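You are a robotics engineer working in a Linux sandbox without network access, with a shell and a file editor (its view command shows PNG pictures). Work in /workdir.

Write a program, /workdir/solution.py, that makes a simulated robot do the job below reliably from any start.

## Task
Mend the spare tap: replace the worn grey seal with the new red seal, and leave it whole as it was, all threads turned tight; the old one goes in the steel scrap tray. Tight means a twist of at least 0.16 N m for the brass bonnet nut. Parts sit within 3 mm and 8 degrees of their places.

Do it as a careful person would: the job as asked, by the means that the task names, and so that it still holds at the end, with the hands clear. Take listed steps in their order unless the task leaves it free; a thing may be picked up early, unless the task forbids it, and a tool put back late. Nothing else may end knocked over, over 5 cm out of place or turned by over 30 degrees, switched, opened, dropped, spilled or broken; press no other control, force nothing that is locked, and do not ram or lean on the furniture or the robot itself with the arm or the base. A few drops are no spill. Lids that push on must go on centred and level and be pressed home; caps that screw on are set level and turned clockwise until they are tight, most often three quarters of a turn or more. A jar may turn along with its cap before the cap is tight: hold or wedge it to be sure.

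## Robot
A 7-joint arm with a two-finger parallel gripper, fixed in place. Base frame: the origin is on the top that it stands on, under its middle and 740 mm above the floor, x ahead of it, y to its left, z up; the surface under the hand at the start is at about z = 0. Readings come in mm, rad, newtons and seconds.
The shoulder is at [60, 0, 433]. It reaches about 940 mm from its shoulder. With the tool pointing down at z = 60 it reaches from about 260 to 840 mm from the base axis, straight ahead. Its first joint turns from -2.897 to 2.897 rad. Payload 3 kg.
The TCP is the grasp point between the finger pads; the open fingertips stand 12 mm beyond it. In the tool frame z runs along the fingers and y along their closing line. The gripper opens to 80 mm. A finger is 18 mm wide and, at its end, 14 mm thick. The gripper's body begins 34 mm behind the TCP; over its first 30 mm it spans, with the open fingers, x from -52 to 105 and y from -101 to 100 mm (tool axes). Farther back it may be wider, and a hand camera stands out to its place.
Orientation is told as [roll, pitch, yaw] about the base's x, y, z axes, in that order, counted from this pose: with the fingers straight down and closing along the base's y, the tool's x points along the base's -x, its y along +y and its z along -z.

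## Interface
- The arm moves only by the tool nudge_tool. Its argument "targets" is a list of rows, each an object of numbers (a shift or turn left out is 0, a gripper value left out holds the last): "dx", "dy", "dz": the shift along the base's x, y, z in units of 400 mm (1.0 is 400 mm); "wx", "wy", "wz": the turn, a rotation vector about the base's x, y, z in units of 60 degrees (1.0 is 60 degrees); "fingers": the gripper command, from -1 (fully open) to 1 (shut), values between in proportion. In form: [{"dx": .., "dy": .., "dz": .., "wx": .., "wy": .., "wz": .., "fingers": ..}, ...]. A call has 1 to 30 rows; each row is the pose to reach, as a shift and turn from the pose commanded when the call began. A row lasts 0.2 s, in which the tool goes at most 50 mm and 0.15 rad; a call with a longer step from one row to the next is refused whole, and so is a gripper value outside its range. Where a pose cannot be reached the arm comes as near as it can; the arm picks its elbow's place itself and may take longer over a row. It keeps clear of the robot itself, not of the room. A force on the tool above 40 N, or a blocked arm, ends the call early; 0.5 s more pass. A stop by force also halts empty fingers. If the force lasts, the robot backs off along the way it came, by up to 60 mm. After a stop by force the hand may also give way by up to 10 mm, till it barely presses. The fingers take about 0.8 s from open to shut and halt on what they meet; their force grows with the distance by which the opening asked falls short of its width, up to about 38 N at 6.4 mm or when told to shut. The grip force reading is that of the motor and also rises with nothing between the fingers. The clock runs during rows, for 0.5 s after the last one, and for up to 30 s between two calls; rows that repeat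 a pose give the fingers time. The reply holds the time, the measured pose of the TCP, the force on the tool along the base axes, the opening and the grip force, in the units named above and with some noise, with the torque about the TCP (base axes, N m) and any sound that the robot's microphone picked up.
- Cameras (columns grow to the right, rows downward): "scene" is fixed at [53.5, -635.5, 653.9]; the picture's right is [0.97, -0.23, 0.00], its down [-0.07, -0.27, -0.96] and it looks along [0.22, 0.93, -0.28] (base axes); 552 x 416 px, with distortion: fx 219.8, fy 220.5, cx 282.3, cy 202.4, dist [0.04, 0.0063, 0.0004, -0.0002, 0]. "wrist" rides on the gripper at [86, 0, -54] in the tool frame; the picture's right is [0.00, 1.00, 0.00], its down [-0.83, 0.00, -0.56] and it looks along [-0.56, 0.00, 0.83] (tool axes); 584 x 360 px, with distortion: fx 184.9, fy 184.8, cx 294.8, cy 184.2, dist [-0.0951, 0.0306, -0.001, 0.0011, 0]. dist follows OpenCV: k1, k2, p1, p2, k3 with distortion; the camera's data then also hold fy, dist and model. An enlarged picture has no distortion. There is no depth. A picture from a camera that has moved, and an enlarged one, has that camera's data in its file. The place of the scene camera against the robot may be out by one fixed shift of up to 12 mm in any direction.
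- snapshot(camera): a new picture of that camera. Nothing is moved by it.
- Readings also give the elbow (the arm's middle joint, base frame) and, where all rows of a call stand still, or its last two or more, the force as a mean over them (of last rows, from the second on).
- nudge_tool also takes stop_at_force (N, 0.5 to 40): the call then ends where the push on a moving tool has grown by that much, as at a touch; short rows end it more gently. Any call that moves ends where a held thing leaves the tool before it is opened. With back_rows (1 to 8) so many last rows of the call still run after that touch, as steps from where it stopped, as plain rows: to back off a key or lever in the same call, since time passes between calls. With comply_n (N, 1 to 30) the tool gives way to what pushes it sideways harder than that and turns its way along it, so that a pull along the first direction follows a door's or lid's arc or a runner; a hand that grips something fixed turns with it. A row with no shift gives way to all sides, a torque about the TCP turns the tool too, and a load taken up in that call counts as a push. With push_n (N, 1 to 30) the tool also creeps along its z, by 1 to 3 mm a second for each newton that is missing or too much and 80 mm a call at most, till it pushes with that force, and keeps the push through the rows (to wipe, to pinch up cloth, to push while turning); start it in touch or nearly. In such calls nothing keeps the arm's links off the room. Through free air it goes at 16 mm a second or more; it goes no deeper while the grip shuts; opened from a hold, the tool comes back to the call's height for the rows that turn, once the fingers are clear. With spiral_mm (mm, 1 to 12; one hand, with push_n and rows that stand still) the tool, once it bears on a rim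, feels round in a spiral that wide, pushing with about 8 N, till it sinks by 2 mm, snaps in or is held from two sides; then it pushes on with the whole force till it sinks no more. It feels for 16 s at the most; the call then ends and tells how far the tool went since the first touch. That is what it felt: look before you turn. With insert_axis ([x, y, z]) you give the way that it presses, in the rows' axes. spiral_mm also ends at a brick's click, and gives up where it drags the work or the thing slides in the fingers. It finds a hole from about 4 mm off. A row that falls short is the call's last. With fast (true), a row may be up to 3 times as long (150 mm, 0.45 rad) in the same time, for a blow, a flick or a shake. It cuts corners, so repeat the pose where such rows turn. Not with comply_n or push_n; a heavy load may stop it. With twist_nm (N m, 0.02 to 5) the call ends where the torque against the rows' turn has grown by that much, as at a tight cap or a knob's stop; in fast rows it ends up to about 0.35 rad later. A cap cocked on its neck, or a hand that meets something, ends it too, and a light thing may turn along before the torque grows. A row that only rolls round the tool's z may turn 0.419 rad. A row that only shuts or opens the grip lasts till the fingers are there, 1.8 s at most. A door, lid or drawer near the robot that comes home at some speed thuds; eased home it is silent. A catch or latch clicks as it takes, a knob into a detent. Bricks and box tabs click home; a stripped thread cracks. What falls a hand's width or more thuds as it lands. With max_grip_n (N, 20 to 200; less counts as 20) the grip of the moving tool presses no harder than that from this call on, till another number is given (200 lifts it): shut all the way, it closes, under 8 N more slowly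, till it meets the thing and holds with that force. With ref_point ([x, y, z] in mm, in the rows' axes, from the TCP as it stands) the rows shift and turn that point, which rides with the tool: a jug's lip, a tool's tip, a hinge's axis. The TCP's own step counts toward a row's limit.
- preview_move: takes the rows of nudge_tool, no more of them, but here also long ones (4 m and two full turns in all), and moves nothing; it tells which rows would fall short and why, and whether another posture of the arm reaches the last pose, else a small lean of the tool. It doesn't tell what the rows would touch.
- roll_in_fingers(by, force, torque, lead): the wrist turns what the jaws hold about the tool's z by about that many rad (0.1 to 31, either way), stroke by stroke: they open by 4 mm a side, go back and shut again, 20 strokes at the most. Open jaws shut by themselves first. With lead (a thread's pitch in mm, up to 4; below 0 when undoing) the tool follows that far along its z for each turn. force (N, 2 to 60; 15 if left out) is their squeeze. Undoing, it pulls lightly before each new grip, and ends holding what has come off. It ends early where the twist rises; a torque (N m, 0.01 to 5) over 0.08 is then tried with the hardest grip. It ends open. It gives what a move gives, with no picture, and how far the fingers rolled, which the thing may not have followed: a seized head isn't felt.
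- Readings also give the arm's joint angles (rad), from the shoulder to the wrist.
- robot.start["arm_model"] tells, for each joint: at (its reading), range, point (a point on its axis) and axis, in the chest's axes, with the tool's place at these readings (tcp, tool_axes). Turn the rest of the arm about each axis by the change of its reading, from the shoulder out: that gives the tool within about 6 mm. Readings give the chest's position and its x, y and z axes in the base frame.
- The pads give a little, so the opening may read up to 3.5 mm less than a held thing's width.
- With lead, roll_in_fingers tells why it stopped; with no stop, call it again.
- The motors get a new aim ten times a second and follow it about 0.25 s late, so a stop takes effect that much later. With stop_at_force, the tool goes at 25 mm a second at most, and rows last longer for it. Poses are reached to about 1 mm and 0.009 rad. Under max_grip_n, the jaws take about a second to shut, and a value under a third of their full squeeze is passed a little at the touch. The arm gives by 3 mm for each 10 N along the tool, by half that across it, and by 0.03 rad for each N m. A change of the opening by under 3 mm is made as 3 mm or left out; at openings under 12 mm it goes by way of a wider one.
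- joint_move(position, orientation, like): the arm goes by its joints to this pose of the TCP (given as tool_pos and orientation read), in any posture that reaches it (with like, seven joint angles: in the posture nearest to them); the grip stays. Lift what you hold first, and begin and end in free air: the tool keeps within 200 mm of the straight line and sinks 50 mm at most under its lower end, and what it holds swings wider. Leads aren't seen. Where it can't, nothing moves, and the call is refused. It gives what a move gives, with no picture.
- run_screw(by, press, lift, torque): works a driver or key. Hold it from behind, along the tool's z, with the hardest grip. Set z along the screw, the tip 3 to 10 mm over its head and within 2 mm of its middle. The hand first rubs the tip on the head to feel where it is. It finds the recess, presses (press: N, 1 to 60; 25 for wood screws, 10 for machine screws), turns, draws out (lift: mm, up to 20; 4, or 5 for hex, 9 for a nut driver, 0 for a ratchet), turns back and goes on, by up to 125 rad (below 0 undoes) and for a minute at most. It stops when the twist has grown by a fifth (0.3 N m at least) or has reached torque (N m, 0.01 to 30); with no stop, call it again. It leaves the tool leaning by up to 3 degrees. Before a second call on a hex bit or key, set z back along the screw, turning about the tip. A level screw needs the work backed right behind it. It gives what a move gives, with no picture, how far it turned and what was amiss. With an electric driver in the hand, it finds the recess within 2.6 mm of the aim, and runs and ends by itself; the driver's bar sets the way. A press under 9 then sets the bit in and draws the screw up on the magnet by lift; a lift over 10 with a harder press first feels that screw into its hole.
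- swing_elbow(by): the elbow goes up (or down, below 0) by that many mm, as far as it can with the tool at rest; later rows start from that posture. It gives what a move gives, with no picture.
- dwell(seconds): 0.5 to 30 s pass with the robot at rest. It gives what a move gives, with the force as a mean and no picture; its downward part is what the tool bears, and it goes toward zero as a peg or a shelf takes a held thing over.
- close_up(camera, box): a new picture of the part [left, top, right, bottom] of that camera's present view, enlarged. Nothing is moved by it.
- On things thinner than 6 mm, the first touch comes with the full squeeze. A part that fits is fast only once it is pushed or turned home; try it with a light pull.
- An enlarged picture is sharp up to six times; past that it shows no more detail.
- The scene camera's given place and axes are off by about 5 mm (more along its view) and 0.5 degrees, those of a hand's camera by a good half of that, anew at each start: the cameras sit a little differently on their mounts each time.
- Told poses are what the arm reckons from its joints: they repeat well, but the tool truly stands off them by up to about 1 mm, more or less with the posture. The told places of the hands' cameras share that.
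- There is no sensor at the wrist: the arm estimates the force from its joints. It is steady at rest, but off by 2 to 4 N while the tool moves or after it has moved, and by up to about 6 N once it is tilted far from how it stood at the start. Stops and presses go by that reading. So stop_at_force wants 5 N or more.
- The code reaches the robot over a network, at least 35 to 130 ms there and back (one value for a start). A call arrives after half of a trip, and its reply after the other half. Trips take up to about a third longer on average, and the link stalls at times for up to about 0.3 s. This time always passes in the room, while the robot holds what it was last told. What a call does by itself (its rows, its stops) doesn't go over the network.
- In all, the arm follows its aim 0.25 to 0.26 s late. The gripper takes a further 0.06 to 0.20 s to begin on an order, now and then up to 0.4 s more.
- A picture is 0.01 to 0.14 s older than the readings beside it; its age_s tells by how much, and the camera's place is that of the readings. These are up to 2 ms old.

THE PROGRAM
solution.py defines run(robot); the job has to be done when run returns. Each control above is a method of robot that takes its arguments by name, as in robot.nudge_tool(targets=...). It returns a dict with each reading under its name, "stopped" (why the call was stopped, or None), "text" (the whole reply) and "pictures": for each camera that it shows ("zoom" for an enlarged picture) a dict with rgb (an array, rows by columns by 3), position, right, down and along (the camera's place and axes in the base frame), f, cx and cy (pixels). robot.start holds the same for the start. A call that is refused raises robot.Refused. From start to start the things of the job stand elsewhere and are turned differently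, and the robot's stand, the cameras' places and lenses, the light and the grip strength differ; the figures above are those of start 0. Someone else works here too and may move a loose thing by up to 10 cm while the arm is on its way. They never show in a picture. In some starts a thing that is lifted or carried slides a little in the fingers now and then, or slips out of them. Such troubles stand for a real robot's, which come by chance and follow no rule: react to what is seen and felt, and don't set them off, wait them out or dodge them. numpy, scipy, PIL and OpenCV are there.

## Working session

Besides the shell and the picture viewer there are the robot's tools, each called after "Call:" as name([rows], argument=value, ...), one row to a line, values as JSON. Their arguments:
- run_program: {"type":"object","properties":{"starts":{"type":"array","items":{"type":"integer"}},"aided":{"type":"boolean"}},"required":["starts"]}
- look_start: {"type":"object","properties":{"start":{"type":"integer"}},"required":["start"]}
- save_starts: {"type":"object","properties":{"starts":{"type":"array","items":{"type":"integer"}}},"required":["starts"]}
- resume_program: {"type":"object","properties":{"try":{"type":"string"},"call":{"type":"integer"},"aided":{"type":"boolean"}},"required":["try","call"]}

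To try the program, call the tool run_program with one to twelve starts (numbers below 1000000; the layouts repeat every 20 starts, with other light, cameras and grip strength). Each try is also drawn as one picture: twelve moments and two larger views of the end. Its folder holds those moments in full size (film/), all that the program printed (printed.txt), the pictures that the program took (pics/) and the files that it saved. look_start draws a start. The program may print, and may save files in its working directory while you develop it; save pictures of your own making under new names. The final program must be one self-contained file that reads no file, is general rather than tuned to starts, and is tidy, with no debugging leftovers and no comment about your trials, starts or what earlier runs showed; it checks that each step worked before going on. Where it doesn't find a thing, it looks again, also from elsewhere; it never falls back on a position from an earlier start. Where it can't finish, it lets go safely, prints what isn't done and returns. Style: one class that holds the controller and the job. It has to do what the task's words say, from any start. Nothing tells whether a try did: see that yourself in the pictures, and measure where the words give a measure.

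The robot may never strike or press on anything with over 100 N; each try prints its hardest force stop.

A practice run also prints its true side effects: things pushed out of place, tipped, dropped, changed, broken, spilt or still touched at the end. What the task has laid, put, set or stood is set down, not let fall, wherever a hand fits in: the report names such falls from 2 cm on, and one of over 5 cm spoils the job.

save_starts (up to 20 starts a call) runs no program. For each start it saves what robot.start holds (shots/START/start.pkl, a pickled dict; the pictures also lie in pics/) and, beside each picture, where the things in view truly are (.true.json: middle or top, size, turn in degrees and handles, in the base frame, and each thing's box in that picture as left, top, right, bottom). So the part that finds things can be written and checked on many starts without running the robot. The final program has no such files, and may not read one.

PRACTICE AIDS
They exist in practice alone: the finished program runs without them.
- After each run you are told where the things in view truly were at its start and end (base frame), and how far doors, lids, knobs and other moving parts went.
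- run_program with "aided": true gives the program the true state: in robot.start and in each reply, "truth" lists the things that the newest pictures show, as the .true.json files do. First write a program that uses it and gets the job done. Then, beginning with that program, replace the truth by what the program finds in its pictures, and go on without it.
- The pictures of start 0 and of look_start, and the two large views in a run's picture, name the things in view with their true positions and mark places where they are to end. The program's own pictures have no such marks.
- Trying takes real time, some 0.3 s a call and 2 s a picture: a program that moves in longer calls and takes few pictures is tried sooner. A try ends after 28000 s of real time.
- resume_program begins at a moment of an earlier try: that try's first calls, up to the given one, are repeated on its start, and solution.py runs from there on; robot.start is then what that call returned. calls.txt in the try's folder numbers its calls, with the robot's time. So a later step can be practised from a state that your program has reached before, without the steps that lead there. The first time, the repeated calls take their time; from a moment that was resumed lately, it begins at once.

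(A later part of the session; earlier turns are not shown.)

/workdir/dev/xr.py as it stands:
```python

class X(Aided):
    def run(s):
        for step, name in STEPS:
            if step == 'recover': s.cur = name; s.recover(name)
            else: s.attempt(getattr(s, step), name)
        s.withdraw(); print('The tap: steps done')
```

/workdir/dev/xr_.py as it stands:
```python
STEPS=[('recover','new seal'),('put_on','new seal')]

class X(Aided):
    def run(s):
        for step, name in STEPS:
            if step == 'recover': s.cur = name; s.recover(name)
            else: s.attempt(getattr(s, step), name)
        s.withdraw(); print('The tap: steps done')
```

```bash
cd /workdir; sed -n 1074,1551p dev/main.py
```

```text
            self.find_part("new seal", self.tap)

    def search_grounds(self, spot):
        """Where to look for a thing that was last known at a spot: pictures, their centre and their reach."""
        yield list(self.look_round(spot, 2)), spot, 210
        yield list(self.look_round(self.tap[:3, 3], 4)), self.tap[:3, 3], 480
        for side in apply(self.tap, circle(220, 0, 4)):
            if self.table_margin(side[None])[0] > 60:
                yield list(self.look_round(side, 3)), side, 330

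    def find_tray(self, spot):
        for views, centre, reach in self.search_grounds(spot):
            self.tray = self.spot_tray(views, centre, reach)
            if self.tray is not None:
                return
        raise RuntimeError("the tray was not found")

    def find_part(self, name, last):
        """Looks for a part on the tap, round its last known pose and all over the table."""
        spec = PARTS[name]
        self.places.pop(name, None)
        if norm(last[:2, 3] - self.tap[:2, 3]) < 50:
            self.travel(self.upright([*self.tap[:2, 3], spec.rest + spec.height + 62], self.heading_for(name)), 80)
            view = self.close_up_of(name, raised(self.tap, spec.rest), margin=22)
            fits = [self.fit_on_tap(view, name, raised(self.tap, z)) for z in np.arange(spec.seat, spec.rest + 16, 7)]
            pose, match = best_of(fits)
            if match > 0.6:
                self.places[name] = pose
                return
        for views, centre, reach in self.search_grounds(last[:3, 3]):
            for spot in self.spot_colour(name, views, centre, reach):
                pose = self.recognise(name, spot)
                if pose is not None:
                    self.places[name] = pose
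                    return
        raise RuntimeError(f"the {name} was not found")

    def find_again(self, name, spot):
        """Looks how a part has come to rest near a spot."""
        del self.places[name]
        self.fingers(80)
        pose = self.recognise(name, np.r_[spot[:2], min(PARTS[name].height / 2, 15)])
        if pose is None:
            self.find_part(name, frame(spot))
        else:
            self.places[name] = pose

    def heading_for(self, name):
        """The hand's heading at the tap; the camera is to see the keyed parts from the back."""
        return self.keyed_heading if PARTS[name].keyed else self.heading

    def suits_tap(self, name, turn):
        """Whether a part that is gripped with the hand turned by this much against it can be set on the tap."""
        return not PARTS[name].keyed or (abs(wrap(turn)) < 0.6 and abs(
            self.wrist_swing(self.tap[:3, 3], yaw_of(self.tap) + turn)) < 2.72)

    def grasp_pose(self, name, without=None):
        """The hand's pose for gripping a part where it is now, and the room that it has there."""
        spec, place = PARTS[name], self.places[name]
        if self.on_tap(name):
            return self.upright(apply(place, [0, 0, spec.grasp]), self.heading_for(name)), np.inf
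        pitches = [(0, 0), (-0.2, 50), (0.2, 50), (-0.35, 55), (0.35, 55), (0.7, 90)]
        position, any_way = apply(place, [0, 0, spec.grasp]), np.arange(-21, 22) * 0.15
        if not self.stands(name):
            pitches = [(BACK_LEAN, 0), (0, 40), (0.35, 45), (0.7, 70)]
            if place[2, 2] > -0.7:
                position, back = apply(place, [0, 0, spec.waist]), np.arctan2(-place[1, 2], -place[0, 2])
                headings = [(back, 0), (back + np.pi, 80)]
            else:
                position, across = apply(place, [0, 0, spec.waist / 3]), np.arctan2(place[1, 1], place[0, 1])
                headings = [(across + turn, 60 * spec.keyed * abs(np.sin(turn))) for turn in np.arange(24) * np.pi / 12]
            position[2] = max(position[2], self.floor_at(position) + 16.5)
        elif spec.keyed:
            usual = wrap(self.keyed_heading - yaw_of(self.tap))
            headings = [(yaw_of(place) + turn, 10 * abs(turn - usual) + 50 * (not self.suits_tap(name, turn)))
                        for turn in np.r_[np.linspace(-0.5, 0.5, 11), np.pi + np.linspace(-0.5, 0.5, 5)]]
        else:
            usual = self.heading + (name == "shroud") * (yaw_of(place) - yaw_of(self.tap))
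            headings = [(usual + turn, 6 * abs(turn)) for turn in any_way]
        _, room, hand = self.roomiest(self.hands(position, headings, pitches), spec.opening, [name, without])
        return hand, room

    def over(self, name, hand):
        """The pose from which the hand sees a part that it would grip at this pose."""
        top = apply(self.places[name], PARTS[name].corners)[:, 2].max()
        return backed(hand, top + 36 + 26 * (name in ("nut", "shroud") and self.on_tap(name)))

    def make_room(self, name):
        """Moves a neighbour, or else the part itself, as long as the hand has no room to grip it."""
        for _ in range(4):
            if self.grasp_pose(name)[1] > 0:
                return
            neighbours = [other for other in self.places if other not in (name, "old seal") and not self.on_tap(other)
                          and self.grasp_pose(name, other)[1] > 0 and self.grasp_pose(other)[1] > 0]
            if neighbours:
                self.attempt(self.move_aside, neighbours[0])
            else:
                self.sweep(name)
        raise RuntimeError(f"there is no room for the hand at the {name}")

    def sweep(self, name):
        """Pushes a part over the table into the open with the shut fingers."""
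        spec, place, stroke = PARTS[name], self.places[name], 70
        corners, middle = apply(place, spec.corners), apply(place, spec.pieces[0].points.mean(0))
        everything, others = self.obstacles(), self.obstacles([name])
        low = cKDTree(others[others[:, 2] <= 100, :2])
        choices = []
        for way in circle(1, 0, 16):
            end = middle + stroke * way
            gaps = [low.query((corners + length * way)[:, :2])[0].min() for length in np.linspace(0, stroke, 6)]
            distance = self.bearing(end)[1]
            if min(gaps) < min(gaps[0], 12) or self.table_margin(end[None])[0] < 80 or not 280 < distance < 760:
                continue
            behind = middle + way * (((corners - middle) @ way).min() - 22)
            headings = [(np.arctan2(way[1], way[0]) + quarter * np.pi / 2, 0) for quarter in range(4)]
            merit = min(self.openness(end, others), 150) + min(gaps[-1], 40) - 0.3 * max(0, distance - 620)
            for z in np.arange(self.floor_at(middle) + 3, middle[2], 9) + FINGERTIP:
                for cost, hand in self.hands([*behind[:2], z], headings, [(0, 0), (-0.3, 15), (0.3, 15)]):
                    path = [twisted(hand, length * way) for length in (25, 50, stroke + 8)]
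                    if self.clearance(everything, hand, 0) > 3 and all(self.clearance(others, p, 0) > 3 for p in path):
                        choices.append(((hand, way), merit - cost - z / 3))
        if not choices:
            raise RuntimeError(f"there is no room for the hand at the {name}")
        hand, way = best_of(choices)[0]
        self.travel(self.over(name, hand), 0)
        self.measure(name)
        if norm(self.places[name][:2, 3] - place[:2, 3]) < 4:
            if self.slide(hand, step=5, stop_at_force=10):
                self.slide(twisted(hand, (stroke + 8) * way), step=4, stop_at_force=12)
                self.slide(twisted(self.aim, -8 * way))
            self.back_off(self.over(name, self.aim)[2, 3])
            self.find_again(name, middle + stroke * way)

    def reach_for(self, name):
        """Looks at a part and brings the open fingers round it."""
        spec = PARTS[name]
        for _ in range(7):
            self.make_room(name)
            hand = self.grasp_pose(name)[0]
            self.travel(self.over(name, hand), spec.opening)
            if not (name == "handle" and self.on_tap(name)):
                self.measure(name)
            seen_from, hand = hand, self.grasp_pose(name)[0]
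            if norm(seen_from[:3, 3] - hand[:3, 3]) < 5 and norm(turn_between(seen_from, hand)) < 0.35:
                break
        else:
            raise LookupError(f"the {name} could not be measured")
        self.go(self.over(name, hand))
        if name.endswith("seal") and self.stands(name):
            self.lower(hand, beyond=4)
            blocked = self.hand[2, 3] > hand[2, 3] + 4
            give = 0.3 * np.clip(self.reply["wrist_force"][2] - 1.5, 0, 5)
            self.slide(raised(hand, self.hand[2, 3] + 1.3 + give - hand[2, 3]))
        else:
            self.slide(hand, step=5, stop_at_force=10)
            blocked = self.hand[2, 3] > hand[2, 3] + 3
        if blocked:
            raise LookupError(f"the fingers met something over the {name}")

    def close_on(self, name):
        spec = PARTS[name]
        self.fingers(spec.squeeze)
        if self.reply["width"] < 2 * spec.radius - 9:
            raise LookupError(f"the fingers missed the {name}")
        self.held, self.grip = name, inv(self.hand) @ self.places.pop(name)

    def pick(self, name):
        """Takes a part from the tap or the table and checks how it sits in the hand."""
        if self.held == name:
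            return
        self.reach_for(name)
        from_tap = self.on_tap(name)
        if name == "nut" and not self.nut_undone:
            self.unscrew()
        else:
            self.close_on(name)
        if from_tap:
            self.lift_off(name)
        else:
            self.back_off(self.aim[2, 3] + 14)
        self.look_in_hand()

    def lift_off(self, name):
        goal = raised(self.aim, 20)
        if not any(self.slide(goal, step=2) and self.hand[2, 3] > goal[2, 3] - 5 for _ in range(3)):
            raise RuntimeError(f"the {name} does not come off")
        self.go(raised(self.aim, max(0, self.tap_top() + 12 - self.underside())), step=12)

    def fetch(self, name):
        """Picks a part up; a toppled or awkwardly gripped one is set down better and taken anew."""
        for _ in range(8):
            self.pick(name)
            if tilt_of(self.grip) < 0.12 and self.suits_tap(name, -yaw_of(self.grip)):
                return
            self.set_down(name)
        raise RuntimeError(f"the {name} could not be stood up")

    def unscrew(self):
        for _ in range(10):
            if "come off" in self.roll(-2 * np.pi):
                self.nut_undone = True
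                self.places["nut"] = frame([*self.tap[:2, 3], self.hand[2, 3] - PARTS["nut"].grasp], yaw_of(self.hand))
                self.close_on("nut")
                self.rise(6)
                self.turn_back()
                return
            self.turn_back()
        raise RuntimeError("the nut does not come undone")

    def tap_top(self):
        return max([111] + [place[2, 3] + PARTS[name].height for name, place in self.places.items()
                            if self.on_tap(name)])

    def underside(self):
        """Height of the held part's underside."""
        return (self.hand @ self.grip)[2, 3]

    def carrying_to(self, position, heading, yaw=None):
        """The hand's pose that has the held part upright at a place, and a keyed one at this yaw."""
        level = frame(yaw=heading + yaw_of(self.grip) if yaw is None else yaw)
        if tilt_of(self.grip) < 0.025:
            hand = frame(yaw=yaw_of(level) - yaw_of(self.grip))
        else:
            hand = level @ inv(self.grip)
        hand[:3, 3] = position - hand[:3, :3] @ self.grip[:3, 3]
        return hand

    def release(self):
        """Lets the held part go and draws back to where it can be seen."""
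        name, pose = self.held, self.hand @ self.grip
        self.held, self.places[name] = None, frame(pose[:3, 3], yaw_of(pose)) if tilt_of(pose) < 0.2 else pose
        before = np.array(self.reply["wrist_force"])
        for _ in range(4):
            self.fingers(PARTS[name].opening)
            if not self.on_tap(name) or abs((self.reply["wrist_force"] - before) @ self.hand[:3, 1]) < 7:
                break
            self.twist_free(name)
        if self.clings(name):
            raise LookupError(f"the {name} clings to a finger")
        self.back_off(self.over(name, self.aim)[2, 3])

    def clings(self, name):
        """Whether the shroud has gone along with one of the opening fingers."""
        slack = self.reply["width"] / 2 - PARTS[name].radius
        return name == "shroud" and self.grip is not None and any(self.in_hand(name, side * slack) for side in (-1, 1))

    def twist_free(self, name):
        """Peels a finger off a part on the tap that clings to it."""
        hand = self.upright([*self.tap[:2, 3], self.aim[2, 3]], yaw_of(self.aim))
        way = np.copysign(0.6, self.wrist_swing(hand[:3, 3], yaw_of(hand)))
        self.fingers(2 * PARTS[name].radius + 9)
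        self.slide(twisted(hand, turn=(0, 0, way)))
        self.slide(hand)

    def park(self, name):
        """Stands the held part on the table, so that it can be gripped from there for the tap."""
        spec, turn = PARTS[name], yaw_of(self.grip)
        headings = [(self.heading_for(name) + swing, abs(swing)) for swing in np.arange(-3, 3.1, 0.3)]
        hands = [(cost + extra + 20 * spec.keyed * (abs(self.wrist_swing(spot, yaw_of(hand) + turn)) > 2.2), hand)
                 for cost, spot in self.free_spots() for extra, hand in self.hands(spot + [0, 0, spec.grasp], headings)]
        _, room, hand = self.roomiest(hands, spec.opening, carried=name if tilt_of(self.grip) < 0.12 else None)
        if room < 3:
            raise RuntimeError(f"there is no room to put the {name} down")
        spot = np.r_[hand[:2, 3], 0]
        self.travel(raised(self.carrying_to(spot, yaw_of(hand)), 14))
        self.look_in_hand()
        self.lower(self.carrying_to(spot, yaw_of(hand)), beyond=5)
        self.release()
        self.places[name][2, 3] = 0
        self.measure(name)

    def tumble(self, name):
        """Puts a toppled part down with the hand leaning so far that it stands again, or at least lies better."""
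        spec, held = PARTS[name], apply(self.grip, PARTS[name].corners)
        slant = np.arctan2(self.grip[0, 2], self.grip[2, 2])
        tipping = np.arctan2(2 * spec.radius, spec.height)
        choices = []
        for pitch in np.arange(BACK_LEAN, 1.25, 0.05):
            part_depth, hand_depth = (-apply(frame(pitch=pitch), points)[:, 2].min() for points in (held, HAND_CORNERS))
            drop, tilt = max(0, hand_depth + 3 - part_depth), abs(wrap(slant + pitch))
            cost = min(15 * (tilt / tipping) ** 2, 18 + 30 * (tilt - np.pi / 2) ** 2)
            choices.append((cost + drop, pitch, part_depth + drop))
        _, pitch, z = min(choices)
        tilt, obstacles, hands = wrap(slant + pitch), self.obstacles(), []
        for cost, spot in self.free_spots():
            for heading in self.bearing(spot)[0] + np.array([0, np.pi])[:1 + (pitch < 0.5)]:
                hand = frame(spot + [0, 0, z], heading, pitch)
                anew = frame(spot + [0, 0, 17], heading + np.pi * (tilt > 0), BACK_LEAN)
                if self.posture(hand) and self.posture(raised(hand @ frame((0, 0, 35)), 140 - z)):
                    handy = abs(tilt) < tipping or self.can_leave(anew, 80) and self.clearance(obstacles, anew, 80) > 10
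                    hands.append((cost + 50 * (not handy), hand))
        _, room, hand = self.roomiest(hands, 80, carried=name)
        if room < 3:
            raise RuntimeError(f"there is no room to stand the {name} up")
        self.travel(self.upright([*hand[:2, 3], 120], yaw_of(hand)))
        self.go(raised(hand, 120 - z))
        self.go(raised(hand, 12), step=12)
        self.lower(hand, beyond=1)
        self.release()
        self.find_again(name, apply(self.places[name], spec.corners.mean(0)))

    def set_down(self, name):
        (self.park if tilt_of(self.grip) < 0.45 else self.tumble)(name)

    def move_aside(self, name):
        self.pick(name)
        self.set_down(name)

    def take_off(self, name):
        if self.held or self.on_tap(name):
            self.move_aside(name)

    def scrap(self, name):
        """Takes the old seal off its post and lays it in the tray."""
        if not self.held and self.in_tray(name):
            return
        self.fetch(name)
        for _ in range(4):
            self.travel(self.viewpoint(self.tray[:3, 3]))
            before, self.tray = self.tray, self.spot_tray([self.snapshot()], self.tray[:2, 3], 210)
            if self.tray is None:
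                self.find_tray(before[:3, 3])
            elif norm(before[:2, 3] - self.tray[:2, 3]) < 25:
                break
        headings = [(self.heading + turn, abs(turn)) for turn in np.arange(-3.1, 3.2, 0.15)]
        hands = [(cost + 40 * tilt_of(hand) + norm(spot[:2] - self.tray[:2, 3]), hand)
                 for spot in apply(self.tray, lattice([-10, 0, 10], [-5, 0, 5], [4 + FINGERTIP]))
                 for cost, hand in self.hands(spot, headings, [(0, 0), (-0.25, 20), (0.25, 20)])]
        _, room, hand = self.roomiest(hands, PARTS[name].opening, ["tray"])
        if room < 0:
            raise RuntimeError("there is no room for the hand at the tray")
        self.travel(backed(hand, 55))
        self.lower(raised(hand, max(0, 4 - (hand @ self.grip)[2, 3])), beyond=6)
        self.rise(1.5)
        self.release()
        self.places[name] = frame([*self.places[name][:2, 3], 4])
        self.measure(name, least=0.4)  # grey on steel shows only faintly
        if not self.in_tray(name):
            raise LookupError("the old seal is not in the tray")

    def in_tray(self, name):
        return (abs(apply(inv(self.tray), self.places[name][:3, 3])) < [45, 35, 15]).all()

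    def put_on(self, name):
        """Fetches a part, sets it on the tap and drives it home."""
        spec = PARTS[name]
        self.fetch(name)
        heading, yaw = self.heading_for(name), yaw_of(self.tap) if spec.keyed else None
        hover = np.r_[self.tap[:2, 3], self.tap_top() + 12]
        self.travel(self.carrying_to(hover, heading, yaw))
        self.look_in_hand()
        self.go(self.carrying_to(hover, heading, yaw))
        goal = self.carrying_to(np.r_[self.tap[:2, 3], spec.rest], heading, yaw)
        self.lower(goal, beyond=2 if name == "new seal" else 3)
        if self.underside() > spec.rest + 3.5:
            self.nudge([self.aim] * 3, push_n=7, spiral_mm=3)
        astray = self.underside() > spec.rest + 3.5 or norm(self.hand[:2, 3] - goal[:2, 3]) > 4.5
        if astray or spec.press and not self.push(goal[2, 3], spec.press):
            self.ease_off()
            self.lift_off(name)
            self.park(name)
            raise LookupError(f"the {name} did not go on")
        self.ease_off()
        if name == "nut":
            self.tighten()
        else:
            self.release()
        if name == "new seal":
            self.press_seal_home()
        self.places[name] = raised(self.tap, spec.seat)
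        self.travel(self.over(name, self.grasp_pose(name)[0]))
        self.measure(name)
        if not -6 < self.places[name][2, 3] - spec.seat < 3 + (name == "new seal"):
            raise LookupError(f"the {name} is not home")
        self.places[name] = raised(self.tap, spec.seat)

    def press_seal_home(self):
        """Pushes the seal down its post with the fingertips; the cartridge gives it the last bit."""
        home = PARTS["new seal"].seat + PARTS["new seal"].height + FINGERTIP - 0.3
        self.measure("new seal")
        if norm(self.places["new seal"][:2, 3] - self.tap[:2, 3]) > 2.5:
            raise LookupError("the new seal sits askew on its post")
        self.fingers(17)
        for _ in range(3):
            self.lower(self.upright([*self.tap[:2, 3], home + 16], self.heading))
            done = self.push(home, -np.inf)
            self.ease_off()
            self.go(self.upright([*self.tap[:2, 3], 140], self.heading), step=6)
            if done:
                return
        raise LookupError("the new seal jammed on its post")

    def tighten(self):
        self.held, self.nut_undone = None, False
        for _ in range(8):
            tight = "torque asked for" in self.roll(2 * np.pi, torque=TIGHT)
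            self.turn_back()
            if tight:
                self.go(self.upright([*self.tap[:2, 3], 200], self.heading), step=15)
                return
        raise RuntimeError("the nut does not come tight")

    def in_hand(self, name, shift):
        """Whether a picture shows a part as it was gripped, but for a shift along the closing line."""
        pose = self.hand @ frame((0, shift, 0)) @ self.grip
        found, match = self.fit(self.close_up_of(name, pose), name, pose, (0, 1, 2, 4, 5))
        moved = apply(inv(self.hand), [found[:3, 3], pose[:3, 3]])
        return match > 0.7 and (abs(moved[0] - moved[1]) < [12, 4, 12]).all()

    def lower_by_feel(self):
        """Lowers what the hand holds, however it sits there, till it touches the table."""
        if norm(self.aim[:2, 3] - self.tap[:2, 3]) < 60:
            spot = min(self.free_spots(), key=lambda entry: entry[0])[1]
            self.travel(self.upright([*spot[:2], self.aim[2, 3] + 30], self.bearing(spot)[0]))
        self.slide(raised(self.aim, -self.aim[2, 3]), step=2.5, stop_at_force=8)

    def recover(self, name):
        """Finds out where a part has got to."""
        spec = PARTS[name]
        if self.held:
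            if self.reply["width"] > 2 * spec.radius - 9:
                if self.in_hand(name, 0):
                    return
                self.lower_by_feel()
            self.places[name], self.held = self.hand @ self.grip, None
        last = self.places.get(name, self.hand)
        self.fingers(spec.opening)
        if self.clings(name):
            self.places[name] = self.hand @ self.grip
            self.close_on(name)
            self.put_on(name)
        else:
            self.back_off(self.aim[2, 3] + 40)
            self.find_part(name, last)

    def attempt(self, step, name):
        for count in range(8):
            try:
                if count:
                    self.recover(name)
                return step(name)
            except LookupError as trouble:
                print(f"Trying again: {trouble}.")
        raise RuntimeError(f"the {name} could not be handled")

    def withdraw(self):
        """Sets down what the hand may still hold and draws it clear."""
        troubles = LookupError, RuntimeError, self.robot.Refused
        with suppress(*troubles):
            self.ease_off()
            if self.held:
                self.set_down(self.held)
        with suppress(*troubles):
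            if self.held:
                self.lower_by_feel()
        with suppress(*troubles):
            self.held = None
            self.fingers(self.reply["width"] + 20)
            self.back_off(290)

    def run(self):
        steps = [(self.take_off, name) for name in ("handle", "shroud", "nut", "cartridge")]
        steps += [(self.scrap, "old seal")]
        steps += [(self.put_on, name) for name in ("new seal", "cartridge", "nut", "shroud", "handle")]
        try:
            self.survey()
            while steps:
                self.attempt(*steps[0])
                steps.pop(0)
            print("The tap is mended.")
        except (LookupError, RuntimeError, self.robot.Refused) as trouble:
            print(f"Stopped: {trouble}. Not done:",
                  ", ".join(f"{step.__name__.replace('_', ' ')} the {name}" for step, name in steps))
        self.withdraw()


def run(robot):
    TapRepair(robot).run()
```

```bash
cd /workdir; sed -n 486,1074p dev/main.py
```

```text
    # ------------------------------------------------------------------ seeing

    def view(self, picture, on_wrist=True):
        """A picture with its camera, whose frame has x to the right, y down and z along the view."""
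        camera = frame(picture["position"])
        camera[:3, :3] = np.transpose([picture["right"], picture["down"], picture["along"]])
        return SimpleNamespace(
            rgb=picture["rgb"], camera=self.hand @ self.mount if on_wrist else camera, hand=self.hand,
            focal=np.array([picture["f"], picture.get("fy", picture["f"])], float),
            middle=np.array([picture["cx"], picture["cy"]], float),
            distortion=picture.get("dist"), width=self.reply["width"], maps={})

    @staticmethod
    def moved_to(view, camera):
        return SimpleNamespace(**{**vars(view), "camera": camera})

    def snapshot(self, camera="wrist"):
        return self.view(self.robot.snapshot(camera=camera)["pictures"][camera], camera == "wrist")

    def close_up(self, points):
        """An enlarged picture from the wrist that takes in these points."""
        size = np.array(self.lens.rgb.shape[1::-1], float)
        pixels = self.project(self.moved_to(self.lens, self.hand @ self.mount), points)
        low, high = np.clip([pixels.min(0), pixels.max(0)], 0, size)
        span = size * np.clip(((high - low) / size).max(), 1 / 6, 1)
        corner = np.clip((low + high - span) / 2, 0, size - span)
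        reply = self.robot.close_up(camera="wrist", box=[int(v) for v in (*corner, *(corner + span))])
        return self.view(reply["pictures"]["zoom"])

    @staticmethod
    def scale_at(view, point):
        """Pixels per mm at a point."""
        return view.focal[0] / max(apply(inv(view.camera), point)[2], 20)

    @staticmethod
    def project(view, points):
        local = (np.asarray(points, float) - view.camera[:3, 3]) @ view.camera[:3, :3]
        depth = np.maximum(local[..., 2], 1.0)
        x, y = local[..., 0] / depth, local[..., 1] / depth
        if view.distortion is not None:
            k1, k2, p1, p2, k3 = view.distortion
            square = np.minimum(x * x + y * y, 9)
            radial = 1 + square * (k1 + square * (k2 + square * k3))
            x, y = (x * radial + 2 * p1 * x * y + p2 * (square + 2 * x * x),
                    y * radial + 2 * p2 * x * y + p1 * (square + 2 * y * y))
        return np.stack([x, y], -1) * view.focal + view.middle

    @staticmethod
    def sample(image, pixels, outside=None):
        pixels = pixels.astype(np.float32)
        border = cv2.BORDER_REPLICATE if outside is None else cv2.BORDER_CONSTANT
        return cv2.remap(image, pixels[..., 0], pixels[..., 1], cv2.INTER_LINEAR,
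                         borderMode=border, borderValue=(outside or 0,) * 4)

    @staticmethod
    def likeness(view, colour):
        """A map that is high where the picture has this colour."""
        if colour not in view.maps:
            red, green, blue = cv2.split(cv2.GaussianBlur(view.rgb.astype(np.float32), (0, 0), 1.0))
            total = red + green + blue + 30
            dark = -0.4 * np.log(np.maximum(np.maximum(red, green), blue) + 20)
            yellow = 0.7 * (red + green - 2 * blue) / total
            view.maps.update(black=dark, brass=yellow, grey=dark - 0.6 * yellow, red=(red - green) / total,
                             blue=(blue - red) / total, white=(red - blue) / total)
        return view.maps[colour]

    def read_off(self, view, colour, points):
        """The likeness to a colour where the picture shows these points."""
        return self.sample(self.likeness(view, colour), self.project(view, points))

    def outline(self, view, pieces, pose, others):
        """For each piece its colour, visible points of its outline and their normals in the picture."""
        for piece in pieces:
            pixels = self.project(view, apply(pose, piece.points))
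            ring = ConvexHull(pixels, qhull_options="QJ").vertices
            sides = pixels[np.roll(ring, -1)] - pixels[ring]
            lengths = norm(sides, axis=1) + 1e-9
            run = np.r_[0, np.cumsum(lengths)]
            stations = np.arange(0.5, run[-1], max(4, run[-1] / 200))
            side = np.searchsorted(run, stations) - 1
            share = ((stations - run[side]) / lengths[side])[:, None]
            points = piece.points[ring[side]] * (1 - share) + piece.points[np.roll(ring, -1)[side]] * share
            normals = sides[side][:, ::-1] * [1, -1] / lengths[side, None]
            visible = np.ones(len(points), bool)
            backed = np.zeros(len(points), bool)
            for other, place in [(p, pose) for p in pieces if p is not piece] + others:
                eye = apply(inv(place), view.camera[:3, 3])
                slope = (apply(inv(place) @ pose, points) - eye) @ other.planes[:, :3].T
                crossing = (0.6 - other.planes[:, 3] - other.planes[:, :3] @ eye) / np.where(slope == 0, 1e-9, slope)
                enters = np.where(slope < 0, crossing, -9).max(1)
                hit = enters < np.where(slope >= 0, crossing, 9).min(1)
                visible &= ~(hit & ((enters < 1) | (other.colour == piece.colour)))
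                backed |= hit & (other.colour == "blue")
            if piece.colour == "white":
                visible &= backed
            inside = self.project(view, apply(pose, points))
            visible &= ((inside > 4) & (inside < np.array(view.rgb.shape[1::-1]) - 5)).all(1)
            if visible.any():
                yield piece.colour, points[visible], normals[visible]

    def edges(self, view, pieces, pose, others, reach):
        """Outline points, their normals, the nearest edges of the right colour and how clear these are."""
        steps = np.arange(-reach - 3, reach + 4)
        found = []
        for colour, points, normals in self.outline(view, pieces, pose, others):
            points = apply(pose, points)
            pixels = self.project(view, points)
            profiles = self.sample(self.likeness(view, colour), pixels[:, None] + normals[:, None] * steps[:, None])
            fall = -gaussian_filter1d(profiles, 1.3, axis=1, order=1)
            merit = np.minimum(fall, 0.04 + 0.1 * fall) * np.exp(-0.5 * (steps / reach) ** 2)
            best = merit[:, 1:-1].argmax(1) + 1
            before, peak, after = (fall[np.arange(len(best)), best + k] for k in (-1, 0, 1))
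            offset = steps[best] + np.clip(0.5 * (before - after) / np.minimum(before - 2 * peak + after, -1e-9), -1, 1)
            found.append((points, normals, pixels + normals * offset[:, None], np.clip(peak / 0.01 - 0.5, 0, 1)))
        return [np.concatenate(column) for column in zip(*found)]

    def shape(self, name):
        """A part's pieces; a seal in the hand is squeezed to the width of the opening."""
        spec = PARTS[name]
        if name != self.held or not name.endswith("seal"):
            return spec.pieces
        squeeze = inv(self.grip) @ np.diag([1, min(1, self.reply["width"] / 2 / spec.radius), 1, 1]) @ self.grip
        return [solid(piece.colour, apply(squeeze, piece.points)) for piece in spec.pieces]

    def fit(self, view, name, pose, freedom, reaches=(5, 3, 2, 1.2, 0.8, 0.8)):
        """Moves a part's model onto its edges in a picture.

        freedom lists the shifts (0 to 2) and turns (3 to 5) allowed, along the hand's axes.
        Gives the pose and the share of the outline that lies on an edge.
        """
        pieces = self.shape(name)
        others = [(piece, self.tap) for piece in TAP_BODY] + [(STAND[0], frame())] + self.gripper_solids(view)
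        others += [(piece, place) for other, place in self.places.items()
                   if other != name for piece in PARTS[other].pieces
                   if not self.on_tap(other) or PARTS[other].seat < PARTS[name].seat and other != "cartridge"]
        axes = view.hand[:3, :3] if name == self.held else frame(yaw=yaw_of(view.hand))[:3, :3]
        modes = np.kron(np.diag([1, 1 / 30]), axes.T)[list(freedom)]
        for reach in reaches:
            centre = apply(pose, pieces[0].points.mean(0))
            scale, pivot = self.scale_at(view, centre), view.hand[:3, 3] if name == self.held else centre
            found = self.edges(view, pieces, pose, others, max(2, int(reach * scale)))
            if not found or len(found[0]) < 12:
                return pose, 0.0
            points, normals, targets, clarity = found
            pixels = self.project(view, points)
            misses = ((targets - pixels) * normals).sum(1) / scale
            slopes = np.stack([
                ((self.project(view, points + 0.1 * (mode[:3] + np.cross(mode[3:], points - pivot))) - pixels)
                 * normals).sum(1) / (0.1 * scale) for mode in modes], 1)
            change = np.zeros(len(modes))
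            for spread in (1, 0.6, 0.4, 0.3, 0.25):
                weights = clarity / (1 + ((misses - slopes @ change) / (spread * reach)) ** 2) ** 2
                change = np.linalg.solve((slopes.T * weights) @ slopes + 0.05 * np.eye(len(modes)),
                                         (slopes.T * weights) @ misses)
            motion = change @ modes
            pose = twisted(pose, motion[:3], motion[3:], pivot)
        tolerance = max(0.6, PARTS[name].radius / 24, 1 / scale)
        return pose, float(np.mean((abs(misses - slopes @ change) < tolerance) & (clarity > 0.3)))

    def close_up_of(self, name, pose, margin=8):
        corners = apply(pose, PARTS[name].corners)
        return self.close_up(np.vstack([corners + margin * way for way in (*np.eye(3), *-np.eye(3))]))

    def fit_on_tap(self, view, name, guess):
        """Fits a part on the tap's axis, or askew where that agrees clearly better with the picture."""
        turn = (5,) * PARTS[name].keyed
        pose, match = self.fit(view, name, guess, (2,) + turn)
        askew = guess
        for freedom in (0, 1, 2) + turn, (0, 1, 2, 3, 4) + turn:
            if match < 0.85:
                askew, better = self.fit(view, name, askew, freedom)
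                offset = norm(askew[:2, 3] - self.tap[:2, 3])
                if better > match and offset < (2.5 if name.endswith("seal") else 4.5) and tilt_of(askew) < 0.12:
                    match = better
                elif better > max(match + 0.1, 0.7) and offset < 14:
                    pose, match = askew, better
        return pose, match

    def fit_on_table(self, view, name, guess):
        """Fits a part that rests in a known way; gives its model more play where it has toppled."""
        spec = PARTS[name]
        freedom = (0, 1) + (5,) * (spec.keyed or not self.stands(name))
        pose, match = self.fit(view, name, guess, freedom)
        if name in ("nut", "shroud") and match > 0.4 and self.wrong_way_round(view, name, pose):
            pose = pose @ frame((0, 0, spec.height), pitch=np.pi)
            pose, match = self.fit(view, name, self.settled(name, pose), freedom)
        if match < 0.85 and tilt_of(pose) > 0.25:
            loose, better = self.fit(view, name, pose, range(6))
            if better > match and abs(self.over_floor(name, loose)) < 5 and norm(turn_between(pose, loose)) < 0.6:
                pose, match = loose, better
        return pose, match

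    def wrong_way_round(self, view, name, pose):
        """Whether a cap shows its wide mouth where the pose has its top, or its top where the pose has its mouth."""
        spec, eye = PARTS[name], apply(inv(pose), view.camera[:3, 3])
        z = spec.height * (eye[2] > spec.height / 2)
        if abs(eye[2] - z) < 0.3 * norm(eye - [0, 0, z]):
            return False
        shifts = lattice(range(-4, 5), range(-4, 5), [0])[:, None]

        def darker(inner, outer):
            rings = [self.read_off(view, "black", apply(pose, circle(radius, z, 24) + shifts))
                     for radius in (inner, outer)]
            return np.percentile(rings[0] - rings[1], 30, axis=1).max()

        mouth = darker(spec.radius - 6, spec.radius - 1.2) > 0.12 and darker(4.5, 10.5) < 0.07
        return mouth == (z > 0)

    def measure(self, name, least=0.6):
        """Looks closely at a resting part and puts its place right."""
        guess = self.places[name]
        view = self.close_up_of(name, guess)
        self.places[name], match = (self.fit_on_tap if self.on_tap(name) else self.fit_on_table)(view, name, guess)
        if match < least:
            raise LookupError(f"the {name} is not where it was")
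        if name == "cartridge" and self.stands(name) and not self.on_tap(name):
            self.places[name] = self.rib_to_the_back(view, self.places[name])

    def rib_to_the_back(self, view, pose):
        """The cartridge's pose turned to agree with its white rib, or else so that the rib is on a hidden side."""
        turned = [pose @ frame(yaw=step * np.pi / 16) for step in range(32)]
        contrasts = []
        for pose in turned:
            x, y, _ = apply(inv(pose), view.camera[:3, 3])
            stripes = np.array([[[-13.8 * np.cos(turn), 13.8 * np.sin(turn), z] for z in range(4, 18, 2)]
                                for turn in (0, -0.55, 0.55)])
            rib, *sides = self.read_off(view, "white", apply(pose, stripes)).mean(1)
            contrasts.append(rib - min(sides) if -x > 0.7 * abs(y) else np.nan)
        if np.nanmax(contrasts) > 0.13 and not contrasts[0] > 0.6 * np.nanmax(contrasts):
            return self.fit(view, "cartridge", turned[np.nanargmax(contrasts)], (0, 1, 5))[0]
        return turned[8 if contrasts[0] < 0.075 else 0]

    @staticmethod
    def look_alike(view, name, first, second):
        """Whether two poses of a part differ only by a little along the line of sight, which a picture cannot tell."""
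        before, after = (apply(pose, PARTS[name].corners) - view.camera[:3, 3] for pose in (first, second))
        sideways = norm(np.cross(after, before), axis=1) / norm(before, axis=1)
        return sideways.mean() < 1.2 and norm(after - before, axis=1).mean() < 5.5

    def look_in_hand(self):
        """Measures how the held part sits between the fingers."""
        name, guess = self.held, self.hand @ self.grip
        view = self.close_up_of(name, guess)
        turn = (5,) * (name == "handle")
        pose, match = self.fit(view, name, guess, (0, 1) + turn)
        if match < 0.8 or norm(pose[:3, 3] - guess[:3, 3]) > 1.5:
            slid = self.fit(view, name, guess, (1, 2, 4) + turn, reaches=(9, 5, 3, 2, 1.2, 0.8, 0.8))
            likely = best_of([(pose, match), slid])
            loose = self.fit(view, name, likely[0], (0, 1, 2, 4) + turn)
            telling = loose[1] > likely[1] + 0.05 and not self.look_alike(view, name, likely[0], loose[0])
            pose, match = (loose if telling else likely)[0], max(loose[1], likely[1])
        if PARTS[name].keyed or tilt_of(self.grip) > 0.5:
            turned, better = self.fit(view, name, pose, range(6) if tilt_of(self.grip) > 0.5 else (0, 1, 5))
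            if better > match + 0.04:
< truncated lines 255-322 >
...40, 36))
        sheet[:, 1] = 0.362 * sheet[:, 2]
        prints = [cv2.GaussianBlur(darkness, (0, 0), 1.5) - cv2.GaussianBlur(darkness, (0, 0), 7)
                  for darkness in (self.likeness(view, "black") for view in views)]

        def agreement(face):
            points = apply(face, sheet)[None]
            values = np.array([self.sample(image, self.project(view, points)) * self.in_picture(view, points)
                               for view, image in zip(views, prints)])
            return (values.sum(0) ** 2 - (values**2).sum(0)).sum()

        faces = [frame(self.tap[:3, 3], yaw) @ frame((0, distance, 0))
                 for yaw in np.arange(0, 6.28, 0.12) for distance in range(50, 400, 18)]
        face, amount = best_of(map(cover, faces))
        if amount > 80:
            faces = [face @ frame((0, shift, 0), turn)
                     for shift in range(-60, 61, 6) for turn in np.arange(-9, 10) * 0.035]
            self.leaflet = cover(max(faces, key=agreement))[0] @ frame((0, -15, 0))

    def map_table(self, views):
        """Notes how far each place is from the table's edge and from the leaflet."""
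        grid = self.ground(self.tap[:2, 3], 600, 0)
        near = norm(grid - self.tap[:3, 3], axis=-1) < 200
        strange = count = 0
        for view in views:
            seen = self.in_sight(view, grid)
            wood, dark = (self.read_off(view, colour, grid) for colour in ("brass", "black"))
            strange += seen & ((wood > np.median(wood[seen & near]) + 0.085)
                               | (dark > np.median(dark[seen & near]) + 0.3))
            count += seen
        off = cv2.morphologyEx((strange > 0.5 * count).astype(np.uint8), cv2.MORPH_OPEN, np.ones((15, 15)))
        if self.leaflet is not None:
            x, y, _ = np.moveaxis(apply(inv(self.leaflet), grid), -1, 0)
            off[(y > 150) | (y > 0) & (abs(x) < 215)] = 1
        self.table = SimpleNamespace(corner=grid[0, 0], margin=GRID * cv2.distanceTransform(1 - off, cv2.DIST_L2, 5))

    def table_margin(self, points):
        cells = (points - self.table.corner)[..., 1::-1] / GRID
        return self.sample(self.table.margin, np.atleast_3d(cells.T).T, outside=0).reshape(points.shape[:-1])

    def from_above(self, views, grid, colour, operation, size, without):
        """A filtered likeness on a level grid, as a mean over the pictures that show each point, else NaN."""
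        total = count = 0
        for view in views:
            seen = self.in_sight(view, grid, without)
            total += seen * cv2.morphologyEx(self.read_off(view, colour, grid), operation, np.ones((size, size)))
            count += seen
        return np.where(count > 0, total / np.maximum(count, 1), np.nan).astype(np.float32)

    def spot_tray(self, views, centre, reach):
        """The tray's pose from its rim, or None."""
        grid, patch = self.ground(centre, reach, 20), self.ground((0, 0), 90, 0)
        edges = self.from_above(views, grid, "black", cv2.MORPH_GRADIENT, 3, ["tray"])
        edges = np.nan_to_num(np.minimum(edges / 0.15, 1), nan=0.2)
        on_table = self.table_margin(grid) > 40
        best = 0.25, None
        for yaw in np.arange(0, np.pi, 0.1):
            outside = (abs(apply(frame(yaw=-yaw), patch))[..., :2] - [55, 45]).max(-1)
            rim, clear = (outside > -7) & (outside < 0), (outside > 10) & (outside < 22) | (outside < -24)
            match = on_table * cv2.filter2D(edges, -1, rim / rim.sum() - clear / clear.sum())
            if match.max() > best[0]:
                best = match.max(), frame([*grid.reshape(-1, 3)[match.argmax(), :2], 0], yaw)
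        return best[1]

    def spot_colour(self, name, views, centre, reach):
        """Up to three places where the pictures show an unexplained patch of a part's colour, the clearest first."""
        spec = PARTS[name]
        grid = self.ground(centre, reach, min(spec.height / 2, 15))
        patches = self.from_above(views, grid, spec.colour, cv2.MORPH_TOPHAT, int(spec.radius + 5), [name, "tray"])
        patches = cv2.GaussianBlur(np.nan_to_num(patches), (0, 0), 0.5 * spec.radius / GRID)
        patches *= self.table_margin(grid) > 5
        spots = []
        while len(spots) < 3 and patches.max() > 0.04:
            spots.append(grid.reshape(-1, 3)[patches.argmax()])
            patches[norm(grid - spots[-1], axis=-1) < 50] = 0
        return spots

    def floor_at(self, spot):
        for piece, pose, z in ((TRAY, self.tray, 4), (WOODEN_BLOCK, self.tap, 22)):
            if (piece.planes @ [*apply(inv(pose), [*spot[:2], 10]), 1] < 0).all():
                return z
        return 0

    def over_floor(self, name, pose):
        """How high a part's lowest point is over what it would rest on."""
        return apply(pose, PARTS[name].corners)[:, 2].min() - self.floor_at(apply(pose, [0, 0, PARTS[name].height / 2]))

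    def settled(self, name, pose):
        """The pose put right for a part that stands nearly upright on a level top."""
        if tilt_of(pose) > 0.15:
            return pose
        pose = frame(pose[:3, 3], yaw_of(pose))
        return raised(pose, -self.over_floor(name, pose))

    @staticmethod
    def ways_to_lie(name):
        """The poses in which a part can come to rest on a level top at z = 0."""
        spec = PARTS[name]
        rolls = {"handle": [(90, -9), (-90, 9), (180, 0)], "cartridge": [(90, 0), (90, 45)],
                 "shroud": [(90, 0), (180, 0)], "nut": [(90, 0), (180, 0)]}.get(name, [(90, 0)])
        for roll, spin in [(0, 0)] + rolls:
            pose = twisted(frame(yaw=np.radians(spin)), turn=(np.radians(roll), 0, 0))
            lying = abs(roll) == 90
            pose = raised(pose, -apply(pose, spec.pieces[0].points)[:, 2].min())
            for yaw in np.linspace(0, 2 * np.pi, 16 if lying or spec.keyed else 1, endpoint=False):
                yield frame(yaw=yaw) @ pose

    def recognise(self, name, spot):
        """Looks closely at a place and gives the pose in which the part lies there, or None."""
        spec = PARTS[name]
        reach = 25 + np.ptp(spec.corners, axis=0).max()
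        self.travel(self.viewpoint(spot))
        view = self.close_up(np.vstack([spot + circle(0.8 * reach, z) for z in (0, spec.height / 2)]))
        grid = self.ground(spot, reach, spot[2])
        patch = self.from_above([view], grid, spec.colour, cv2.MORPH_TOPHAT, int(spec.radius + 12), [name, "tray"])
        patch = cv2.GaussianBlur(np.nan_to_num(patch), (0, 0), 1)
        peak = (patch - 0.002 * norm(grid - spot, axis=-1)).argmax()
        labels = cv2.connectedComponents((patch > 0.55 * patch.flat[peak]).astype(np.uint8))[1]
        eye = view.camera[:3, 3]
        ray = grid[labels == labels.flat[peak]].mean(0) - eye
        fits = []
        for pose in self.ways_to_lie(name):
            middle = apply(pose, spec.pieces[0].points.mean(0) + [10 * (name == "handle"), 0, 0])
            pose = twisted(pose, eye + ray * (middle[2] + self.floor_at(spot) - eye[2]) / ray[2] - middle)
            fits.append(self.fit(view, name, pose, (0, 1, 5), reaches=(10, 7, 5, 3, 2, 1.2, 0.8)))
        fits = sorted(fits, key=lambda found: -found[1])[:8]
        for freedom in (0, 1, 2, 5), range(6):
            for pose, _ in fits[:8] if best_of(fits)[1] < 0.9 else []:
                refined = self.fit(view, name, pose, freedom)
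                if abs(self.over_floor(name, refined[0])) < 4:
                    fits.append(refined)
        pose, match = best_of(fits)
        return self.settled(name, pose) if match > 0.63 else None

    def tap_evidence(self, view, spots):
        """For each spot, how much the picture shows a black column of the tap's size on a wooden block there."""
        away = spots - view.camera[:3, 3] * [1, 1, 0]
        away /= norm(away, axis=-1, keepdims=True) + 1e-6
        side = np.cross(away, [0, 0, 1])

        def read(colour, *offsets):
            points = [spots + a * away + b * side + [0, 0, z] for a, b, z in offsets]
            return np.sort([self.read_off(view, colour, probe) for probe in points], 0)

        column = read("black", (-14, 0, 35), (0, -13, 70), (0, 13, 70), (0, -13, 130), (0, 13, 130), (0, 0, 166))
        around = read("black", (0, -43, 75), (0, 43, 75), (0, -43, 135), (0, 43, 135), (35, 0, 195), (-55, 0, 10))
        wood = read("brass", *[(36 * np.cos(a), 36 * np.sin(a), 20) for a in np.linspace(1.4, 4.9, 7)])[-3]
        table = read("brass", *[(105 * np.cos(a), 105 * np.sin(a), 0) for a in np.linspace(1.4, 4.9, 7)])[3]
        evidence = np.clip((column[:2].mean(0) - around[-3:].mean(0)) / 0.25, -0.4, 1)
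        evidence += np.clip((wood - table) / 0.08, 0, 1) * np.clip(evidence, 0, 1)
        return evidence * self.in_picture(view, spots) * self.in_picture(view, spots + [0, 0, 170])

    def find_dots(self, view, centre, leeway):
        """Pixels of the blue and the red dot on the handle, or None."""
        red, green, blue = cv2.split(cv2.GaussianBlur(view.rgb.astype(np.float32), (0, 0), 1.0))
        scale = self.scale_at(view, centre)
        radius = 2.2 * scale
        rows, columns = np.indices(red.shape)
        around = self.project(view, centre)
        dots = []
        for tint in (blue - red, red - green):
            blobs = cv2.GaussianBlur(tint, (0, 0), 0.6 * radius) - cv2.GaussianBlur(tint, (0, 0), 1.8 * radius)
            blobs[np.hypot(columns - around[0], rows - around[1]) > leeway * scale] = 0
            row, column = np.unravel_index(blobs.argmax(), blobs.shape)
            distance = np.hypot(columns - column, rows - row) / radius
            ground = np.median(tint[(distance > 1.5) & (distance < 2.2)])
            contrast = np.median(tint[distance < 0.4]) - ground
            if contrast < 6:
                return None
            weights = (np.clip((tint - ground) / contrast, 0.25, 0.75) - 0.25) * (distance < 1.5)
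            dots.append([(weights * columns).sum() / weights.sum(), (weights * rows).sum() / weights.sum()])
            around, leeway = dots[0], 13
        return np.array(dots)

    def calibrate(self, sightings):
        """Finds the tap's pose and the error of the camera's mount from the dots as seen from all sides."""
        if len(sightings) < 6:
            raise RuntimeError("the tap could not be measured")

        def misses(x):
            dots = apply(frame([x[6], x[7], 0], x[8]), DOTS)
            mount = twisted(self.mount, x[:3], x[3:6] / 200)
            rows = [x[:6] * [0.02, 0.02, 0.02, 0.06, 0.06, 0.06]]
            for view, pixels in sightings:
                view = self.moved_to(view, view.hand @ mount)
                rows.append((self.project(view, dots) - pixels).ravel() / self.scale_at(view, dots[0]))
            return np.concatenate(rows)

        starts = [np.r_[np.zeros(6), self.tap[:2, 3], yaw] for yaw in (0, 2.1, 4.2)]
        best = min((least_squares(misses, x, loss="soft_l1", f_scale=0.3) for x in starts), key=lambda r: r.cost)
        if np.median(abs(best.fun)) > 0.5:
            raise RuntimeError("the tap could not be measured")
        self.mount = twisted(self.mount, best.x[:3], best.x[3:6] / 200)
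        self.tap = frame([best.x[6], best.x[7], 0], best.x[8])

    # ----------------------------------------------------------------- the job

    def look_round(self, centre, count):
        """Pictures from high over a place, towards several sides."""
        azimuth, distance = self.bearing(centre)
        azimuth = min(azimuth, MAST)
        lookout = self.at_bearing(azimuth, np.clip(distance, 330, 680), LOOKOUT)
        first = np.copysign(np.pi - np.pi / count, self.wrist_swing(self.aim[:3, 3], yaw_of(self.aim)))
        for swing in np.linspace(first, -first, count):
            self.travel(self.upright(lookout, azimuth - swing - WRIST_MIDDLE))
            yield self.snapshot()

    def find_tap(self):
        """Goes over the likeliest place of the tap till the dots of its handle show; gives its centre."""
        grid = self.ground(SHOULDER, 750, 0)
        reach = norm(grid[..., :2] - SHOULDER[:2], axis=-1)
        views = [self.view(self.robot.start["pictures"]["scene"], on_wrist=False), self.lens]
        evidence = -9.0 * ((reach < 250) | (reach > 750))
        for attempt in range(10):
            evidence += sum(self.tap_evidence(view, grid) for view in views)
            spot = grid.reshape(-1, 3)[cv2.GaussianBlur(evidence, (0, 0), 2).argmax()]
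            if evidence.max() < 0.8:
                views = list(self.look_round(apply(frame(SHOULDER, 1.1 * (attempt % 3 - 1)), [450, 0, 0]), 3))
            elif attempt == 0 or norm(spot[:2] - self.hand[:2, 3]) > 40:
                views = [next(self.look_round(spot, 4))]
            else:
                top = spot + [0, 0, DOTS[0, 2]]
                view = self.close_up(top + circle(45, 0))
                dots = self.find_dots(view, top, 40)
                if dots is not None:
                    ray = view.camera[:3, :3] @ [*(dots.mean(0) - view.middle) / view.focal, 1]
                    return (view.camera[:3, 3] + ray * (top[2] - view.camera[2, 3]) / ray[2])[:2]
                evidence[norm(grid - spot, axis=-1) < 30] -= 3
                views = list(self.look_round(spot, 3))
        raise RuntimeError("the tap was not found")

    def survey(self):
        """Finds the tap, measures it from all sides and maps what stands round it."""
        self.fingers(80)
        centre = self.find_tap()
        top = np.r_[centre, DOTS[0, 2]]
        views, sightings = [], []

        def sight_dots():
            view = self.close_up(top + circle(25, 0))
            dots = self.find_dots(view, top, 18)
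            if dots is not None:
                sightings.append((view, dots))

        for view in self.look_round(centre, 4):
            views.append(view)
            sight_dots()
        self.tap = frame([*centre, 0])
        self.find_leaflet(views)
        for z, view in zip((255, 205, 255, 205), views[::-1]):
            self.jump(self.upright([*centre, z], yaw_of(view.hand)))
            sight_dots()
        self.calibrate(sightings)
        spout = yaw_of(self.tap)
        self.heading = min(spout, spout + np.pi, key=lambda heading: abs(self.wrist_swing(centre, heading)))
        self.keyed_heading = min(spout + np.linspace(-0.5, 0.5, 11), key=lambda heading: abs(heading - spout) + 3 * max(
            0, abs(self.wrist_swing(centre, heading)) - 2.4))
        self.places = {name: raised(self.tap, spec.seat) for name, spec in PARTS.items() if name != "new seal"}
        views = [self.moved_to(view, view.hand @ self.mount) for view in views]
        self.map_table(views)
        self.tray = self.spot_tray(views, centre, 420)
        if self.tray is None:
            self.find_tray(self.tap[:3, 3])
        spots = self.spot_colour("new seal", views, centre, 420)
        if spots:
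            self.places["new seal"] = frame([*spots[0][:2], 0])
        else:
            self.find_part("new seal", self.tap)
```

```bash
cd /workdir; cat dev/mk.py; cat dev/rs.sh; cat dev/dr.sh; ls dev; ls | tail -30
```

```text
"""mk.py AIDED [xfile [run call|L<index>]] -> solution.py"""
import sys,pickle,os
a=sys.argv[1:]; state=b''
if len(a)>2:
    run='/workdir/runs/'+a[2]
    if a[3][0]=='L': state=pickle.dumps(pickle.load(open(run+'/log.pkl','rb'))[int(a[3][1:])]['state'])
    else: state=pickle.load(open(run+'/states.pkl','rb'))[int(a[3])]
t=open('/workdir/dev/main.py').read()+f'AIDED={a[0]}\nSTATE={state!r}\n'+open('/workdir/dev/debug.py').read()
if len(a)>1 and a[1]!='-': t+=open('/workdir/dev/'+a[1]).read()
open('/workdir/solution.py','w').write(t); compile(t,'s','exec'); print('built')
#!/bin/bash
# rs.sh RUN CALL "steps python list"
cd /workdir; (echo "STEPS=$3"; cat dev/xr.py) > dev/xr_.py; python3 dev/mk.py 1 xr_.py $1 $2
#!/bin/bash
cd /workdir; (echo "DROPS=$3"; cat dev/xd.py) > dev/xr_.py; python3 dev/mk.py 1 xr_.py $1 $2
aided1.py
aided2.py
ba.py
build.sh
c_cartridge.pkl
c_handle.pkl
c_new_seal.pkl
c_nut.pkl
c_old_seal.pkl
c_rec.pkl
c_shroud.pkl
coll.py
data.py
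debug.py
dims.py
dims2.py
dr.sh
e1.py
e10.py
e2.py
e3.py
e4.py
e5.py
e6.py
e7.py
e8.py
e9.py
ed.py
ev.py
evr.py
fit.py
fiterr.py
grid.py
lib.py
main.py
main_v1.py
main_v2.py
mk.py
mk.sh
off.py
pushes.py
q.py
rs.sh
show.py
surv.pkl
surv.py
t1.py
t2.py
t3.py
t4.py
t5.py
t6.py
x1.py
x2.py
x3.py
x4.py
xd.py
xr.py
xr_.py
xt.py
dev
p
pics
runs
shots
solution.py
start0
```

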